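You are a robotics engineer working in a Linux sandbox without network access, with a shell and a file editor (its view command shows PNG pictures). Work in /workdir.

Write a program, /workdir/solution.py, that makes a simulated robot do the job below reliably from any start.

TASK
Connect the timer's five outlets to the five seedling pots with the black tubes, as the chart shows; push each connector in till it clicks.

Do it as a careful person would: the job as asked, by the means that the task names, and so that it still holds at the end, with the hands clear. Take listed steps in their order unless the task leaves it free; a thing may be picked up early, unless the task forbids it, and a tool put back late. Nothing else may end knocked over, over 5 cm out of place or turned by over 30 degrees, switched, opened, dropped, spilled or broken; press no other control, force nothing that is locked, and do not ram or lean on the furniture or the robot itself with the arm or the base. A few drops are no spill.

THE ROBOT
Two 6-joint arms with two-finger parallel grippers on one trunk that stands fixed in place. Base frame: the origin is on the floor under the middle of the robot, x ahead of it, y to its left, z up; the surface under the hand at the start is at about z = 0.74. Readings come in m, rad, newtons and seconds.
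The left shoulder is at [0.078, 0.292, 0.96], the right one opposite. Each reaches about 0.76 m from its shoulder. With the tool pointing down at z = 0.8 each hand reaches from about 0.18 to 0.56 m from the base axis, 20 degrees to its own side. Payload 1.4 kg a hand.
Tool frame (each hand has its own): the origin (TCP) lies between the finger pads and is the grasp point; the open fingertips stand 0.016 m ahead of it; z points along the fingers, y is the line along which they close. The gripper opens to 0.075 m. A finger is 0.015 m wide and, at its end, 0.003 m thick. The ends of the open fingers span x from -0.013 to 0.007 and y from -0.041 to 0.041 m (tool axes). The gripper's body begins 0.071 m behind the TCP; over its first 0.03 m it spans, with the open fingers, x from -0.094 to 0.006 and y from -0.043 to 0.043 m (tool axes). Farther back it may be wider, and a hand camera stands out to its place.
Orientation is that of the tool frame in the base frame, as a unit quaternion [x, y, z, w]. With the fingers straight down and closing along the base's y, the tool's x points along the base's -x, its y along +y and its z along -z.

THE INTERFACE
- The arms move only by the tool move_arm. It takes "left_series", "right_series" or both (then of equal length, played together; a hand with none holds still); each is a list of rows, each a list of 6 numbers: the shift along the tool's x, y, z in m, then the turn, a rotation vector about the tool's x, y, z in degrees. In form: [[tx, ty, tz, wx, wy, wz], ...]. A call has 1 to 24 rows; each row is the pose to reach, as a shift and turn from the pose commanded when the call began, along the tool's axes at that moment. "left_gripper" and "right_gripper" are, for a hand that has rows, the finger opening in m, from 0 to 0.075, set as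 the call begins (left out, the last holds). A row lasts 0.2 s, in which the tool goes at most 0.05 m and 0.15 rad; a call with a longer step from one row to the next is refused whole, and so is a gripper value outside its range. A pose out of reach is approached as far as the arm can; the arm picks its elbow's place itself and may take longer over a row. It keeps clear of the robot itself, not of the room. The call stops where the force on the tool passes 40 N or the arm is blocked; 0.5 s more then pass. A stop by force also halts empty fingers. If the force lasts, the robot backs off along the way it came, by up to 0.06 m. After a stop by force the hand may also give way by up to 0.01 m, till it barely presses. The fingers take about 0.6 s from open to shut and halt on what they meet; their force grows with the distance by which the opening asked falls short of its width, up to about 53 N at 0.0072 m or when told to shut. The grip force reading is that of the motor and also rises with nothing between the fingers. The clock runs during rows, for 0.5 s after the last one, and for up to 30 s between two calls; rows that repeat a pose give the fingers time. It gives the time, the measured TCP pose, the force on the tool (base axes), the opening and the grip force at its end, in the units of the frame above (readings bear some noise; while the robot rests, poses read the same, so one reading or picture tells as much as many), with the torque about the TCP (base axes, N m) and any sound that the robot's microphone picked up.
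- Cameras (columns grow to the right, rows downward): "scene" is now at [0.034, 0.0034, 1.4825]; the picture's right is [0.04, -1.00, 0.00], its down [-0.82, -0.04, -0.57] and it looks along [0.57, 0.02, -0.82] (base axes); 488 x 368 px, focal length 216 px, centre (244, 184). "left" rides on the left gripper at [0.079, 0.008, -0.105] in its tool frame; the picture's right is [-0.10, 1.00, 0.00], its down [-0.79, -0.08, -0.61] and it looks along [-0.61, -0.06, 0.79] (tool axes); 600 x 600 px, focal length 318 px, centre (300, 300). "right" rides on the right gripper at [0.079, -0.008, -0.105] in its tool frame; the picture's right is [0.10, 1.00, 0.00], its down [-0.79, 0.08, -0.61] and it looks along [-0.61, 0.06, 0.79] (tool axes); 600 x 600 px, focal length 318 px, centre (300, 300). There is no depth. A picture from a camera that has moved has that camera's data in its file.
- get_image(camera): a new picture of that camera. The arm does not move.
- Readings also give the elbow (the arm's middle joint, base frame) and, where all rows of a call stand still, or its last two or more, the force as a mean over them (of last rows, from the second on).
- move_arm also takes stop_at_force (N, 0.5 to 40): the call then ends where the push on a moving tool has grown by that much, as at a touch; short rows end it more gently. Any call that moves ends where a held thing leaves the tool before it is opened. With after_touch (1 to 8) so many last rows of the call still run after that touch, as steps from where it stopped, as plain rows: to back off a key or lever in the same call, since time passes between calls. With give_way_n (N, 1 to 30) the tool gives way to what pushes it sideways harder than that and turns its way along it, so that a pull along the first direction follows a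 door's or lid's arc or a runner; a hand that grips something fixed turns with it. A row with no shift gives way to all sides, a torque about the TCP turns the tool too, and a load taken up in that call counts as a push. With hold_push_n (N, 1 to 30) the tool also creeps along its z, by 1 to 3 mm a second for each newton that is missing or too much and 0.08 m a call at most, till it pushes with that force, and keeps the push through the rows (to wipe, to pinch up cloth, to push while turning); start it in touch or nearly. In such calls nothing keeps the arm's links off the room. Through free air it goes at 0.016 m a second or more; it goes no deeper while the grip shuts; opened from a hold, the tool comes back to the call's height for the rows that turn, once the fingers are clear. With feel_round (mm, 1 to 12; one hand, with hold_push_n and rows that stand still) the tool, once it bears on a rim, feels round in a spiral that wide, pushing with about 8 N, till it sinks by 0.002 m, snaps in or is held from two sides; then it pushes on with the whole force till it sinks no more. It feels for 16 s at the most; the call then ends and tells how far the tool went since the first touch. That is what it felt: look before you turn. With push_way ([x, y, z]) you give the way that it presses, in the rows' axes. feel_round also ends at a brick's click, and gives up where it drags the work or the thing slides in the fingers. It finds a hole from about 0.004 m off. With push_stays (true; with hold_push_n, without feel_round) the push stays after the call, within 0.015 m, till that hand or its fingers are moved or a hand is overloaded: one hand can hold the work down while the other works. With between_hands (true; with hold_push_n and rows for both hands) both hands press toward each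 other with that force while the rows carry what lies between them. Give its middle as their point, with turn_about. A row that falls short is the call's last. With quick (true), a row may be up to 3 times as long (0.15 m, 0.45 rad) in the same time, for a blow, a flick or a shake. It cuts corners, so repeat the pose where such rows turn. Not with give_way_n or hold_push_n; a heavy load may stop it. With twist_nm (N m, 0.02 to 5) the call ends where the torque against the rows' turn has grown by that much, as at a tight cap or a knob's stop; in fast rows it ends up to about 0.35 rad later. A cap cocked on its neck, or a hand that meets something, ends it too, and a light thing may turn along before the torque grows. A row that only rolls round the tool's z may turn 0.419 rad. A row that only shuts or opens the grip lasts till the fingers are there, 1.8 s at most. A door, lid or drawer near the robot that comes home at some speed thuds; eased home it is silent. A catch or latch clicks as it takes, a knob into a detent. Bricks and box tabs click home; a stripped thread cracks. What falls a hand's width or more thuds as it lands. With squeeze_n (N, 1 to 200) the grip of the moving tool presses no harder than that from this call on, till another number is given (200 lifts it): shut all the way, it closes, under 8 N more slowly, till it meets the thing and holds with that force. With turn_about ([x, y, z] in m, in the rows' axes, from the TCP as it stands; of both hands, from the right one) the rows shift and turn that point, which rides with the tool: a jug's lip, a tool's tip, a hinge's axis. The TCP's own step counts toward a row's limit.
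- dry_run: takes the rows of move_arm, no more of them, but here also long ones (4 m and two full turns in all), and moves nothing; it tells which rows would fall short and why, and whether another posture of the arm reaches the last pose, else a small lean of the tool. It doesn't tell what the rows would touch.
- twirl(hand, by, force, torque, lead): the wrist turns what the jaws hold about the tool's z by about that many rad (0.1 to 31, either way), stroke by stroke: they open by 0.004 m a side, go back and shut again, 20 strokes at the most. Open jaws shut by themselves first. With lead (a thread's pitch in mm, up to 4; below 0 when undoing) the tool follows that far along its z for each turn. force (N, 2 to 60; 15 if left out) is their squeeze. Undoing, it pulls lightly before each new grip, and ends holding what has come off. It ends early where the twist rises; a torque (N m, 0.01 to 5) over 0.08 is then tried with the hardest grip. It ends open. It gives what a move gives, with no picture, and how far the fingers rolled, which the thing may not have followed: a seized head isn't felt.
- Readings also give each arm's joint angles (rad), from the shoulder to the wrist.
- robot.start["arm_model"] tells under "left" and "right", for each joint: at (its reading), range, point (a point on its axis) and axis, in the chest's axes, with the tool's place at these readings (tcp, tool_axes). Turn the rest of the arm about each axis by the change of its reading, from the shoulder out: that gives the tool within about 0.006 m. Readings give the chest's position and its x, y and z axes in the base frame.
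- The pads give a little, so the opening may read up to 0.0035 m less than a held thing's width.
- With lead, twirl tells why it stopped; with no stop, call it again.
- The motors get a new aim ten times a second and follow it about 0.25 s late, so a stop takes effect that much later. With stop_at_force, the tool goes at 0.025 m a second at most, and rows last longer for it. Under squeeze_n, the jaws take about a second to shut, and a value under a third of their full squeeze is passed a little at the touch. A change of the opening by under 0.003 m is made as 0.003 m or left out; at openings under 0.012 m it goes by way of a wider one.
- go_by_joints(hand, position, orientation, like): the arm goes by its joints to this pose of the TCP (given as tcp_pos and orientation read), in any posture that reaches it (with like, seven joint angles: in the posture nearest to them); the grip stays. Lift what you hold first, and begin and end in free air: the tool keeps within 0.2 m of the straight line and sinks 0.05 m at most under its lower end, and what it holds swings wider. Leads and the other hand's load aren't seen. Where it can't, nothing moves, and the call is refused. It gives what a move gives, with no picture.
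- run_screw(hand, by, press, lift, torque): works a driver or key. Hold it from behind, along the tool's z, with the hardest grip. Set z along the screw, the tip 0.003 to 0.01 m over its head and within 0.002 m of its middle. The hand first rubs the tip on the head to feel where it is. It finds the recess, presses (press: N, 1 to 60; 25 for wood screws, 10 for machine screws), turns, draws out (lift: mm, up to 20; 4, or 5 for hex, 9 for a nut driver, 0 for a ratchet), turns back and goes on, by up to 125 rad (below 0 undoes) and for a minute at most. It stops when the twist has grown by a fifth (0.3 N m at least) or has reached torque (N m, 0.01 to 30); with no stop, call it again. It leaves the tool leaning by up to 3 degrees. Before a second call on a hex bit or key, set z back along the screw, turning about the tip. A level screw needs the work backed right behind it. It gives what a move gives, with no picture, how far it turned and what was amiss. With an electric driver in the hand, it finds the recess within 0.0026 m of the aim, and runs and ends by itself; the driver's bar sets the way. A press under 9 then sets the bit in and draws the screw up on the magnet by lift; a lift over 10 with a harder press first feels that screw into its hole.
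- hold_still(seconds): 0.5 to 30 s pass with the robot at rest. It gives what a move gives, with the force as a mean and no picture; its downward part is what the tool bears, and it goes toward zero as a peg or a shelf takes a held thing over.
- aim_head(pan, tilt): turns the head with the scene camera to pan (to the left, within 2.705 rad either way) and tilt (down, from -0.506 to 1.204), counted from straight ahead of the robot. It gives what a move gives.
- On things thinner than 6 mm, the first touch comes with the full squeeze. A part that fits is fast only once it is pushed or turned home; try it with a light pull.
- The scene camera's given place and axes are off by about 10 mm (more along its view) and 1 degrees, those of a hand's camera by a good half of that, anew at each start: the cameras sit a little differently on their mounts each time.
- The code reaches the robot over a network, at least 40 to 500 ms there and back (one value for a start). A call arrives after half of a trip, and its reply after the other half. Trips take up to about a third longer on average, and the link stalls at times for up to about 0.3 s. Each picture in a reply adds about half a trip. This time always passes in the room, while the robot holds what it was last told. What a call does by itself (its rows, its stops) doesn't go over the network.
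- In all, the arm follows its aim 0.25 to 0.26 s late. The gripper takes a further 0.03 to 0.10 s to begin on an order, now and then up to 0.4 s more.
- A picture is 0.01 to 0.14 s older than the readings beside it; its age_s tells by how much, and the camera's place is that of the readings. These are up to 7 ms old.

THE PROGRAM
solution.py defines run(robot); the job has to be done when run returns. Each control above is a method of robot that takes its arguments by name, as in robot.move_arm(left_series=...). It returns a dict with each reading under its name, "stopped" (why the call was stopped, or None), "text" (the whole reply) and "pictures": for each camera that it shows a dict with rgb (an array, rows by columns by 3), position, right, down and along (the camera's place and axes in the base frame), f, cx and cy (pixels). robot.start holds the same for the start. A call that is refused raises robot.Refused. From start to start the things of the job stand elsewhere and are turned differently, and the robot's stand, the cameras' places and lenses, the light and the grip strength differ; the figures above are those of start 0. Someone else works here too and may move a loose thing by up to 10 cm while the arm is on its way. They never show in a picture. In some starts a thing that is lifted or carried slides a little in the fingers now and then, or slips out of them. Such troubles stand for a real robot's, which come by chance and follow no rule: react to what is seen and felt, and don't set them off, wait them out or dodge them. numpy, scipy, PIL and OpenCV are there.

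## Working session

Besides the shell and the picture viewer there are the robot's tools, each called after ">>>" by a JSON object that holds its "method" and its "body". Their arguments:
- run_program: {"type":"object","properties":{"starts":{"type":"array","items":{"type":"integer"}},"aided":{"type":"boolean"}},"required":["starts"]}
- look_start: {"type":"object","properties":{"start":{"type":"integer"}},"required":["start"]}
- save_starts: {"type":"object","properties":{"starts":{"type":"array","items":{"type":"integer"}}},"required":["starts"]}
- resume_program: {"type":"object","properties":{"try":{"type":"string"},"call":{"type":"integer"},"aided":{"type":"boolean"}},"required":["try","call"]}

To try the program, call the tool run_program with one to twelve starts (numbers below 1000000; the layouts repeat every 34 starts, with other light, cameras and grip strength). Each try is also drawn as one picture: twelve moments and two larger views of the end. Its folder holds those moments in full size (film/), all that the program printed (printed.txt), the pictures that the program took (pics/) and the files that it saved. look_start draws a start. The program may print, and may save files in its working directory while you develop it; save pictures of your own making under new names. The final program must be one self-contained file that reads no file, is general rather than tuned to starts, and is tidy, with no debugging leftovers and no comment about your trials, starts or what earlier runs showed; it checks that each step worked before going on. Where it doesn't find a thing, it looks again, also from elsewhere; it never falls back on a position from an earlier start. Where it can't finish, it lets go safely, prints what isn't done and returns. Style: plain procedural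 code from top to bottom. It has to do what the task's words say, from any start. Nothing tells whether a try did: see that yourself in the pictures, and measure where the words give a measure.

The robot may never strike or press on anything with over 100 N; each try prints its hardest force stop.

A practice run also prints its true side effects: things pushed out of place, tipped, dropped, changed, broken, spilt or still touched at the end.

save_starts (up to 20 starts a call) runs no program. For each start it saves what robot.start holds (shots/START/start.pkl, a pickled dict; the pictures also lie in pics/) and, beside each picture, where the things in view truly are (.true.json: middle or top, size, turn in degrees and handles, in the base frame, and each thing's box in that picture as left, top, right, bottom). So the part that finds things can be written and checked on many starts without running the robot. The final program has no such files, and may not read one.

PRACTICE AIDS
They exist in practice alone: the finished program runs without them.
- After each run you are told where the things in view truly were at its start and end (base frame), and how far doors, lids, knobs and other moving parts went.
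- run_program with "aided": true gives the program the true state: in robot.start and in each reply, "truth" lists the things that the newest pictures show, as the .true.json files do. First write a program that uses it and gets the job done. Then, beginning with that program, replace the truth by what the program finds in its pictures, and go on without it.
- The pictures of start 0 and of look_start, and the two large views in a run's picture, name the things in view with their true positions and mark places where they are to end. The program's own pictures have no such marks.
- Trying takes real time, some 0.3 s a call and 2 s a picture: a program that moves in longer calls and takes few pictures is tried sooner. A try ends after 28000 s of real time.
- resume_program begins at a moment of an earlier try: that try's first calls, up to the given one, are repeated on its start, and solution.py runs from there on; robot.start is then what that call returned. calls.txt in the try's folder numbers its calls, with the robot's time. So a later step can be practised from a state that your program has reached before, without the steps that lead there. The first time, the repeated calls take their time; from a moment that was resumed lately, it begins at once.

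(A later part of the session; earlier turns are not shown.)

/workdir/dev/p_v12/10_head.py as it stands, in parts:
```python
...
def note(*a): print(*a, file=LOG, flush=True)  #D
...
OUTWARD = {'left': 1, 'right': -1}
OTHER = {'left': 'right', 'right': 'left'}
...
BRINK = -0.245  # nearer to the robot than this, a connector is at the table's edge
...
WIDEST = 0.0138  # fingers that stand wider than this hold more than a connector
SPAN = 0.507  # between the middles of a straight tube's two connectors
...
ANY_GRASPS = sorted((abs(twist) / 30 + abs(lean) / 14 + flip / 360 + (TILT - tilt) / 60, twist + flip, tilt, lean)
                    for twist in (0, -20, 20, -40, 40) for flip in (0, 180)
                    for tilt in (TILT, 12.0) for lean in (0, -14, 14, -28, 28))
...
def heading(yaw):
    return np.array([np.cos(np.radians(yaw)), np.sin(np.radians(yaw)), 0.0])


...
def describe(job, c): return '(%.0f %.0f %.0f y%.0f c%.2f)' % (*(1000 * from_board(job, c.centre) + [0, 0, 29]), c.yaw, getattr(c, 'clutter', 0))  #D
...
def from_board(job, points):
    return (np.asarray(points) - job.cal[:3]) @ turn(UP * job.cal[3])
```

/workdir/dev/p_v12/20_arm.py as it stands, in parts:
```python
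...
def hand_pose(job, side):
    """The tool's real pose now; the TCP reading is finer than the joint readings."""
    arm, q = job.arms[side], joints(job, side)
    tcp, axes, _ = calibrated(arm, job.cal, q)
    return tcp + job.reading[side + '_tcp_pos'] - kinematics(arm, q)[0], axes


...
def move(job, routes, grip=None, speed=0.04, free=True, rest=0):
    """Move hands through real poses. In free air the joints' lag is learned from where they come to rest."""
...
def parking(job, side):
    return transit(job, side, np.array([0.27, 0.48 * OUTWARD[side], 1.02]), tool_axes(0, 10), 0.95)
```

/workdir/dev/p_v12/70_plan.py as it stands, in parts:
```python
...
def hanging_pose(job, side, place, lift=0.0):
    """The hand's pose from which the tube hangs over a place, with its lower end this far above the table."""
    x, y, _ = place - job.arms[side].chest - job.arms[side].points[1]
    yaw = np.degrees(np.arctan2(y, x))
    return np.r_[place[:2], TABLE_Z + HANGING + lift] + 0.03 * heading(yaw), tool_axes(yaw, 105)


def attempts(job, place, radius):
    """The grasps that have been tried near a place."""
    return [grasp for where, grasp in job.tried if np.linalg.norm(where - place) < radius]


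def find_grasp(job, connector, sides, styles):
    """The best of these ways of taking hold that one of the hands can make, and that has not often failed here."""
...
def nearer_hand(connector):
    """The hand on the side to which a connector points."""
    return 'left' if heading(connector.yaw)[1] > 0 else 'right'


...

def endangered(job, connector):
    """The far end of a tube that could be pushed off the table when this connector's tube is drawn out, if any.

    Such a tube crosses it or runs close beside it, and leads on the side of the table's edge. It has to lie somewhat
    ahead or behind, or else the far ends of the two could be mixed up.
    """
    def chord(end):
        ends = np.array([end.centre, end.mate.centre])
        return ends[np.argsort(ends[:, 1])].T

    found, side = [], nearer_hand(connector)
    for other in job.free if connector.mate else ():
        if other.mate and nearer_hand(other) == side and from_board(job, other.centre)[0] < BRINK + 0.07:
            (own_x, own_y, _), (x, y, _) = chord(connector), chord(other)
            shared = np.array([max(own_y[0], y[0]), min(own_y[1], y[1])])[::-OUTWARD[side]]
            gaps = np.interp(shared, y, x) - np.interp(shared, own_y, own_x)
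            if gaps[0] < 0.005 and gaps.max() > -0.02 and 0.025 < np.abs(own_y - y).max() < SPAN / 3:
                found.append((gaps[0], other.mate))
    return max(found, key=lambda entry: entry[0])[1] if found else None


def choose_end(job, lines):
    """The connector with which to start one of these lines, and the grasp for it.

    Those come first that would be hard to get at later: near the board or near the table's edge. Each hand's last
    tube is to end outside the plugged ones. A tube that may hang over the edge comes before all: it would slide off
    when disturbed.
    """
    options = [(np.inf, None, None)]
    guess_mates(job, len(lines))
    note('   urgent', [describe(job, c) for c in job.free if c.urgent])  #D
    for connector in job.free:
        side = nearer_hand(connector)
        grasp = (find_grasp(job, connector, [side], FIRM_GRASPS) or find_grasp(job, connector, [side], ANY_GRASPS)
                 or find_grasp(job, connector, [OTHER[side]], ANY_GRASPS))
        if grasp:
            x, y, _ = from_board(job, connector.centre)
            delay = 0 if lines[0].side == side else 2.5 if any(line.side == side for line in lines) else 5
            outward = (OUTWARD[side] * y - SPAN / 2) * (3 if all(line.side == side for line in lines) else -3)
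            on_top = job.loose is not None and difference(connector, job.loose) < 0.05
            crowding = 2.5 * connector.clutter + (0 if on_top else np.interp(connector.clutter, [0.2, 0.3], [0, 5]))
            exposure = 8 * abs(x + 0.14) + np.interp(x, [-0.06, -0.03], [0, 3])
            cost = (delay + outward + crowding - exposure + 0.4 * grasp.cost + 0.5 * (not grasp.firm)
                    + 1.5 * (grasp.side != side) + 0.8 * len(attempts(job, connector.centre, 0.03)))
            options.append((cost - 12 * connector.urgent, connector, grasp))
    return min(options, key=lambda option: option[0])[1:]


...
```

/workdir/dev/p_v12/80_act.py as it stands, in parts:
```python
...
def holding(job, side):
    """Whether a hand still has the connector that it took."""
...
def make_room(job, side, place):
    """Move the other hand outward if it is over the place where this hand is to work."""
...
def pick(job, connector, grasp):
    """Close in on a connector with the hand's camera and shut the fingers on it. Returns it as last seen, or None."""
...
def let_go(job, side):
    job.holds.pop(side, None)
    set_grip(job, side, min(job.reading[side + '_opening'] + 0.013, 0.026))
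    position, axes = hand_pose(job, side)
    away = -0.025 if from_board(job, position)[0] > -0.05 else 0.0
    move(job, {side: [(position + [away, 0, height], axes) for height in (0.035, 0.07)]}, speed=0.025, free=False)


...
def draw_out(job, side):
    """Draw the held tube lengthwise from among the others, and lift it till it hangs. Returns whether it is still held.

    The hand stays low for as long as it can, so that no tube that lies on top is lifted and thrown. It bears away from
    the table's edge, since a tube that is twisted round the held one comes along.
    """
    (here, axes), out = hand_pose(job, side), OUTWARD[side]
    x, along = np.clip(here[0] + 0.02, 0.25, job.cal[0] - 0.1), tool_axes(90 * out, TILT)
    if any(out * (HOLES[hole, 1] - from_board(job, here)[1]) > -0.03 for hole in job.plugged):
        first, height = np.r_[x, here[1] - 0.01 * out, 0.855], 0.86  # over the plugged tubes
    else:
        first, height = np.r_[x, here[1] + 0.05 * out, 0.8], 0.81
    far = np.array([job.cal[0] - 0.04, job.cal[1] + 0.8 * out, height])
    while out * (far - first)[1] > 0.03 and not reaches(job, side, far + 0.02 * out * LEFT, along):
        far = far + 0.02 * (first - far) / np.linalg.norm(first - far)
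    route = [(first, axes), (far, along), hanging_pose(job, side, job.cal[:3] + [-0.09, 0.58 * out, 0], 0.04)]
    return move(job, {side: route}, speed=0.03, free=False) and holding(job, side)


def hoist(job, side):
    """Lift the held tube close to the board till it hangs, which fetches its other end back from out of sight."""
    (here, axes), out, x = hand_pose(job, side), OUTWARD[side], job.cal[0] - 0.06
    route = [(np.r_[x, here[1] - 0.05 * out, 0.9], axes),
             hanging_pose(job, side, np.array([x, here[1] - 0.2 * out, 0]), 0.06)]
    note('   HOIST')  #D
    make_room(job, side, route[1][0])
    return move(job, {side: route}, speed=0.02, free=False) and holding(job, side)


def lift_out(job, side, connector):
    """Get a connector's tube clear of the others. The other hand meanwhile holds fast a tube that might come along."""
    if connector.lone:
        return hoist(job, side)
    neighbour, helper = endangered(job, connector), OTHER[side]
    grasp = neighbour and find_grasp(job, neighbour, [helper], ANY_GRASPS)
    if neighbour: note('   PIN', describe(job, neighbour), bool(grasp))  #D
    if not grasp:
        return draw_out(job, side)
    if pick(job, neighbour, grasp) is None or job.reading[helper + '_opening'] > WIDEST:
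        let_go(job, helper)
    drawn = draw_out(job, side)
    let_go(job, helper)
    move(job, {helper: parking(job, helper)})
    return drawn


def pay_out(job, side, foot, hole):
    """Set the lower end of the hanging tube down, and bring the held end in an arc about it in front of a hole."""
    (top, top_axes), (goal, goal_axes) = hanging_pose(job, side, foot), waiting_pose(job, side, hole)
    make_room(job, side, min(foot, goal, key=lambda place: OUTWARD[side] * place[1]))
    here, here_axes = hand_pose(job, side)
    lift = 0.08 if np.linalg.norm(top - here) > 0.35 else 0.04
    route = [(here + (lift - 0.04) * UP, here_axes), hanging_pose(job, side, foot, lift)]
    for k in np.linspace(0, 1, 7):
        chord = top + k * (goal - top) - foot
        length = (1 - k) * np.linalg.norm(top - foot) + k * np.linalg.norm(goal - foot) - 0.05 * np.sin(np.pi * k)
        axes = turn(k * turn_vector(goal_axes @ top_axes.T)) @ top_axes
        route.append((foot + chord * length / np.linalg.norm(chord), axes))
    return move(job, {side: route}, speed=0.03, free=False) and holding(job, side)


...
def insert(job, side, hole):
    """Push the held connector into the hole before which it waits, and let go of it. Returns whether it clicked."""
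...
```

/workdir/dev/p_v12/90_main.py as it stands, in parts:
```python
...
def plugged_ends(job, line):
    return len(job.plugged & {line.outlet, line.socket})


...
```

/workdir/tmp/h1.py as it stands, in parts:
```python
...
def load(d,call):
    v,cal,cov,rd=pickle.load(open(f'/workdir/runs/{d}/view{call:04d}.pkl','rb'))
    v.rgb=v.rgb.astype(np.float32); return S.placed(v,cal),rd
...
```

```bash
cd /workdir && cat > tmp/e1.py <<'E'
import sys,re; sys.path.insert(0,'dev')
def rep(path,old,new):
    s=open(path).read(); assert s.count(old)==1,(path,old[:40],s.count(old)); open(path,'w').write(s.replace(old,new))
P='dev/p/70_plan.py'; s=open(P).read()
a=s.index('def endangered'); b=s.index('def choose_end')
s=s[:a]+'''def entwined(job, connector):
    """The far end of the tube that is likeliest to come along when this connector's tube is drawn out, if any.

    Such a tube crosses it or runs close beside it, and is most at risk where it leads on the side of the table's edge.
    It has to lie somewhat ahead or behind, or else the far ends of the two could be mixed up.
    """
    def chord(end):
        ends = np.array([end.centre, end.mate.centre if end.mate else end.centre - SPAN * heading(end.yaw)])
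        return ends[np.argsort(ends[:, 1])].T

    found, side = [], nearer_hand(connector)
    for other in job.free if connector.mate or connector.lone else ():
        (own_x, own_y, _), (x, y, _) = chord(connector), chord(other)
        if other.mate and nearer_hand(other) == side and 0.025 < np.abs(own_y - y).max() < 0.4 * SPAN:
            shared = np.linspace(max(own_y[0], y[0]), min(own_y[1], y[1]), 30)[::-OUTWARD[side]]
            gaps = np.interp(shared, y, x) - np.interp(shared, own_y, own_x)
            at_risk = gaps[0] < 0.005 and from_board(job, other.centre)[0] < BRINK + 0.07
            if np.abs(gaps).min() < 0.02:
                found.append((np.exp(-np.abs(gaps) / 0.02).mean() + 0.2 * at_risk, other.mate))
    return max(found, key=lambda entry: entry[0])[1] if found else None


'''+s[b:]
open(P,'w').write(s)
rep(P,"options.append((cost - 12 * connector.urgent, connector, grasp))","options.append((cost - (12 if connector.urgent else 0 if connector.mate else 6), connector, grasp))")
rep(P,'''    tube is to end outside the plugged ones. A tube that may hang over the edge comes before all: it would slide off
    when disturbed.
''','''    tube is to end outside the plugged ones. A tube that lies bent or astray comes before these, as it is in the way,
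    and one that may hang over the edge comes before all: it would slide off when disturbed.
''')
P='dev/p/80_act.py'; s=open(P).read()
a=s.index('def hoist'); b=s.index('def pay_out')
print(s[a:b])
s=s[:a]+'''def hoist(job, side):
    """Lift the held tube close to the board till it hangs, which fetches its other end back from out of sight."""
    (here, axes), out, x = hand_pose(job, side), OUTWARD[side], job.cal[0] - 0.06
    note('   HOIST')  #D
    route = [(np.r_[x, here[1] - 0.05 * out, 0.9], axes),
             hanging_pose(job, side, np.array([x, here[1] - 0.2 * out, 0]), 0.06), clear_pose(job, side, 0.06)]
    make_room(job, side, route[1][0])
    return move(job, {side: route}, speed=0.02, free=False) and holding(job, side)


def lift_out(job, side, connector):
    """Get a connector's tube clear of the others. The other hand meanwhile holds fast a tube that might come along."""
    neighbour, helper = entwined(job, connector), OTHER[side]
    grasp = neighbour and find_grasp(job, neighbour, [helper], ANY_GRASPS)
    if neighbour: note('   PIN', describe(job, neighbour), bool(grasp))  #D
    if grasp and (pick(job, neighbour, grasp) is None or job.reading[helper + '_opening'] > WIDEST):
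        note('   UNPIN')  #D
        let_go(job, helper)
    lifted = hoist(job, side) if connector.lone else draw_out(job, side)
    if grasp:
        note('   pinned', job.reading[helper + '_opening'], lifted)  #D
        let_go(job, helper)
        move(job, {helper: parking(job, helper)})
    return lifted


'''+s[b:]
open(P,'w').write(s)
rep(P,"hanging_pose(job, side, job.cal[:3] + [-0.09, 0.58 * out, 0], 0.04)]","clear_pose(job, side, 0.04)]")
rep('dev/p/70_plan.py','''def attempts(job''','''def clear_pose(job, side, lift):
    """The hand's pose from which the tube hangs beside the board, clear of the others."""
    return hanging_pose(job, side, job.cal[:3] + [-0.09, 0.58 * OUTWARD[side], 0], lift)


def attempts(job''')
E
python3 tmp/e1.py && python3 dev/build.py final && python3 tmp/lint.py && python3 dev/build.py && ls runs/046_start264 | head -30 | tr '\n' ' '; ls runs/046_start264 | grep -v view | tr '\n' ' '; sed -n 52p dev/p/80_act.py; head -20 dev/draw.py
```

```text
def hoist(job, side):
    """Lift the held tube close to the board till it hangs, which fetches its other end back from out of sight."""
    (here, axes), out, x = hand_pose(job, side), OUTWARD[side], job.cal[0] - 0.06
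    route = [(np.r_[x, here[1] - 0.05 * out, 0.9], axes),
             hanging_pose(job, side, np.array([x, here[1] - 0.2 * out, 0]), 0.06)]
    note('   HOIST')  #D
    make_room(job, side, route[1][0])
    return move(job, {side: route}, speed=0.02, free=False) and holding(job, side)


def lift_out(job, side, connector):
    """Get a connector's tube clear of the others. The other hand meanwhile holds fast a tube that might come along."""
    if connector.lone:
        return hoist(job, side)
    neighbour, helper = endangered(job, connector), OTHER[side]
    grasp = neighbour and find_grasp(job, neighbour, [helper], ANY_GRASPS)
    if neighbour: note('   PIN', describe(job, neighbour), bool(grasp))  #D
    if not grasp:
        return draw_out(job, side)
    if pick(job, neighbour, grasp) is None or job.reading[helper + '_opening'] > WIDEST:
        let_go(job, helper)
    drawn = draw_out(job, side)
    let_go(job, helper)
    move(job, {helper: parking(job, helper)})
    return drawn



1476 lines
unused top set()
longest 120
1536 lines
calls.txt film film.png job0028.pkl job0061.pkl job0089.pkl job0119.pkl job0147.pkl job0176.pkl job0204.pkl job0234.pkl job0261.pkl job0290.pkl job0320.pkl job0447.pkl log.txt pics printed.txt solution.py view0005.pkl view0007.pkl view0009.pkl view0011.pkl view0013.pkl view0016.pkl view0018.pkl view0020.pkl view0022.pkl view0024.pkl view0027.pkl calls.txt film film.png job0028.pkl job0061.pkl job0089.pkl job0119.pkl job0147.pkl job0176.pkl job0204.pkl job0234.pkl job0261.pkl job0290.pkl job0320.pkl job0447.pkl log.txt pics printed.txt solution.py     if LOG: pickle.dump(SimpleNamespace(**{**vars(job), 'robot': None, 'above': {s: SimpleNamespace(**{k: (a.astype(np.float16) if isinstance(a, np.ndarray) and a.size > 1e4 else a) for k, a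 in vars(v).items() if k not in ('rgb', 'lit', 'weight', 'orange')}) for s, v in job.above.items()}}), open('job%04d.pkl' % job.calls, 'wb'))  #D
import sys,pickle,numpy as np,cv2
sys.path.insert(0,'/workdir/dev'); import build; S=build.load()
from types import SimpleNamespace as NS
from PIL import Image
def outline(v,fits,box=None,k=4,roll=0,label=True):
    x0,y0,x1,y1=box or (0,0,600,600)
    im=cv2.resize(np.clip(v.rgb,0,255).astype(np.uint8)[y0:y1,x0:x1],None,fx=k,fy=k,interpolation=cv2.INTER_CUBIC)
    a=np.radians(roll+np.arange(0,360,60))
    for f in fits:
        for rings in (S.BODY,S.NIPPLE):
            p=np.array([[s,r*np.cos(t),r*np.sin(t)] for s,r in rings for t in a])
            c=(S.project(v,f.centre+p@f.axes.T)-[x0,y0]+0.5)*k-0.5
            cv2.polylines(im,[(cv2.convexHull(c.astype(np.float32))*16).astype(np.int32)],True,(0,255,255),1,cv2.LINE_AA,4)
    return np.ascontiguousarray(im[::-1,::-1])
def around(v,p,r):
    c=np.clip(S.project(v,p).round().astype(int),r,600-r); return (c[0]-r,c[1]-r,c[0]+r,c[1]+r)
def sheet(ims,cols,path='/workdir/tmp/a.png'):
    h=max(i.shape[0] for i in ims); w=max(i.shape[1] for i in ims); rows=-(-len(ims)//cols)
    out=np.zeros((rows*h,cols*w,3),np.uint8)
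    for n,i in enumerate(ims): out[n//cols*h:n//cols*h+i.shape[0],n%cols*w:n%cols*w+i.shape[1]]=i
```

```bash
cd /workdir && cat > dev/pinchk.py <<'E'
import sys; sys.path.insert(0,'/workdir/dev')
from draw import *
import glob,time
n=p=u=ng=0
for f in sorted(glob.glob('runs/04[36]_*/job*.pkl')):
    job=pickle.load(open(f,'rb'))
    if any(S.plugged_ends(job,l)==1 for l in job.lines): continue
    w=[l for l in job.lines if S.plugged_ends(job,l)==0]
    if not w: continue
    c,g=S.choose_end(job,w); n+=1
    if c is None: print(f,'none'); continue
    un=[S.describe(job,k) for k in job.free if not k.mate]
    e=S.entwined(job,c)
    if e:
        p+=1; gr=S.find_grasp(job,e,[S.OTHER[g.side]],S.ANY_GRASPS); ng+=not gr
        if not gr or e.clutter>0.3 or not c.mate: print(f[5:],'pin',S.describe(job,c),'->',S.describe(job,e),bool(gr),'lone' if c.lone else '')
    if un: u+=1; print(f[5:],len(job.free),len(w),'unpaired',un,'chosen',S.describe(job,c),c.lone)
print(n,'draws',p,'pins',ng,'no grasp',u,'unpaired')
E
time python3 dev/pinchk.py 2>&1 | tail -40
```

```text
   urgent []
   urgent []
   urgent []
   urgent []
   urgent []
   urgent []
   urgent []
   urgent []
   urgent []
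046_start267/job0090.pkl pin (-198 209 -0 y99 c0.01) -> (-183 -220 -0 y-89 c0.50) True 
   urgent []
   urgent []
   urgent []
   urgent []
   urgent []
   urgent []
   urgent []
   urgent []
046_start273/job0256.pkl pin (-170 -377 0 y-79 c0.03) -> (-218 179 0 y119 c0.38) True 
   urgent []
   urgent []
   urgent []
   urgent []
   urgent []
   urgent []
   urgent []
   urgent []
   urgent []
   urgent []
   urgent ['(-143 -283 0 y-74 c0.06)']
046_start332/job0181.pkl pin (-143 -283 0 y-74 c0.06) -> (-183 177 0 y87 c0.03) True lone
046_start332/job0181.pkl 5 3 unpaired ['(-143 -283 0 y-74 c0.06)'] chosen (-143 -283 0 y-74 c0.06) True
   urgent []
   urgent []
   urgent []
   urgent []
   urgent []
   urgent []
   urgent []
152 draws 55 pins 0 no grasp 6 unpaired
real	0m10.963s
user	0m9.994s
sys	0m0.464s
```

```bash
cd /workdir && python3 dev/pinchk.py 2>&1 | grep -v "   urgent" | cut -c1-200; rm -f log.txt
```

```text
043_start138/job0181.pkl pin (-25 -195 -0 y-83 c0.04) -> (-112 244 -0 y91 c0.47) True 
043_start138/job0479.pkl 1 1 unpaired ['(-112 -88 -0 y63 c0.52)'] chosen (-112 -88 -0 y63 c0.52) True
043_start140/job0211.pkl pin (-100 -188 -0 y-80 c0.18) -> (-139 199 -0 y80 c0.95) True 
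043_start150/job0044.pkl pin (-49 200 -0 y91 c0.08) -> (-24 -143 -0 y-83 c0.31) True 
043_start153/job0190.pkl pin (-205 -193 -0 y-94 c0.03) -> (-200 134 -0 y105 c0.54) True 
043_start153/job0215.pkl pin (-173 -306 -0 y-60 c0.02) -> (-203 133 -0 y105 c0.55) True 
043_start153/job0250.pkl 3 3 unpaired ['(-20 114 -0 y74 c0.10)'] chosen (-20 114 -0 y74 c0.10) True
043_start153/job0266.pkl 6 3 unpaired ['(-96 -362 -0 y-82 c0.05)', '(-204 128 -0 y-80 c0.79)'] chosen (-96 -362 -0 y-82 c0.05) False
043_start159/job0146.pkl 6 3 unpaired ['(-160 -308 -0 y-69 c0.07)', '(-131 -344 -0 y-88 c0.11)', '(-129 154 -0 y-151 c0.50)', '(-123 171 -0 y-163 c0.70)'] chosen (-160 -308 -0 y-69 c0.07) False
043_start159/job0203.pkl 5 2 unpaired ['(-129 154 -0 y-150 c0.47)'] chosen (-129 154 -0 y-150 c0.47) False
043_start161/job0214.pkl pin (-109 -321 -0 y-76 c0.10) -> (-139 146 -0 y89 c0.68) True 
043_start161/job0292.pkl pin (-173 -227 -0 y-76 c0.04) -> (-139 145 -0 y91 c0.37) True 
043_start165/job0088.pkl pin (-199 208 -0 y101 c0.07) -> (-182 -221 -0 y-91 c0.56) True 
046_start267/job0090.pkl pin (-198 209 -0 y99 c0.01) -> (-183 -220 -0 y-89 c0.50) True 
046_start273/job0256.pkl pin (-170 -377 0 y-79 c0.03) -> (-218 179 0 y119 c0.38) True 
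046_start332/job0181.pkl pin (-143 -283 0 y-74 c0.06) -> (-183 177 0 y87 c0.03) True lone
046_start332/job0181.pkl 5 3 unpaired ['(-143 -283 0 y-74 c0.06)'] chosen (-143 -283 0 y-74 c0.06) True
152 draws 55 pins 0 no grasp 6 unpaired
```

```bash
cd /workdir && cat > tmp/e2.py <<'E'
def rep(path,old,new):
    s=open(path).read(); assert s.count(old)==1,(path,old[:40],s.count(old)); open(path,'w').write(s.replace(old,new))
P='dev/p/70_plan.py'
rep(P,"            if np.abs(gaps).min() < 0.02:\n","            if np.abs(gaps).min() < 0.02 and (at_risk or other.mate.clutter < 0.3):\n")
rep(P,"    It has to lie somewhat ahead or behind, or else the far ends of the two could be mixed up.\n","    It has to lie somewhat ahead or behind, with its far end in the clear, or else the wrong tube could be gripped.\n")
E
python3 tmp/e2.py && python3 dev/build.py final && python3 tmp/lint.py && python3 dev/build.py && python3 dev/pinchk.py 2>&1 | tail -1; rm -f log.txt
```

```text
1476 lines
unused top set()
longest 120
1536 lines
152 draws 47 pins 0 no grasp 6 unpaired
```

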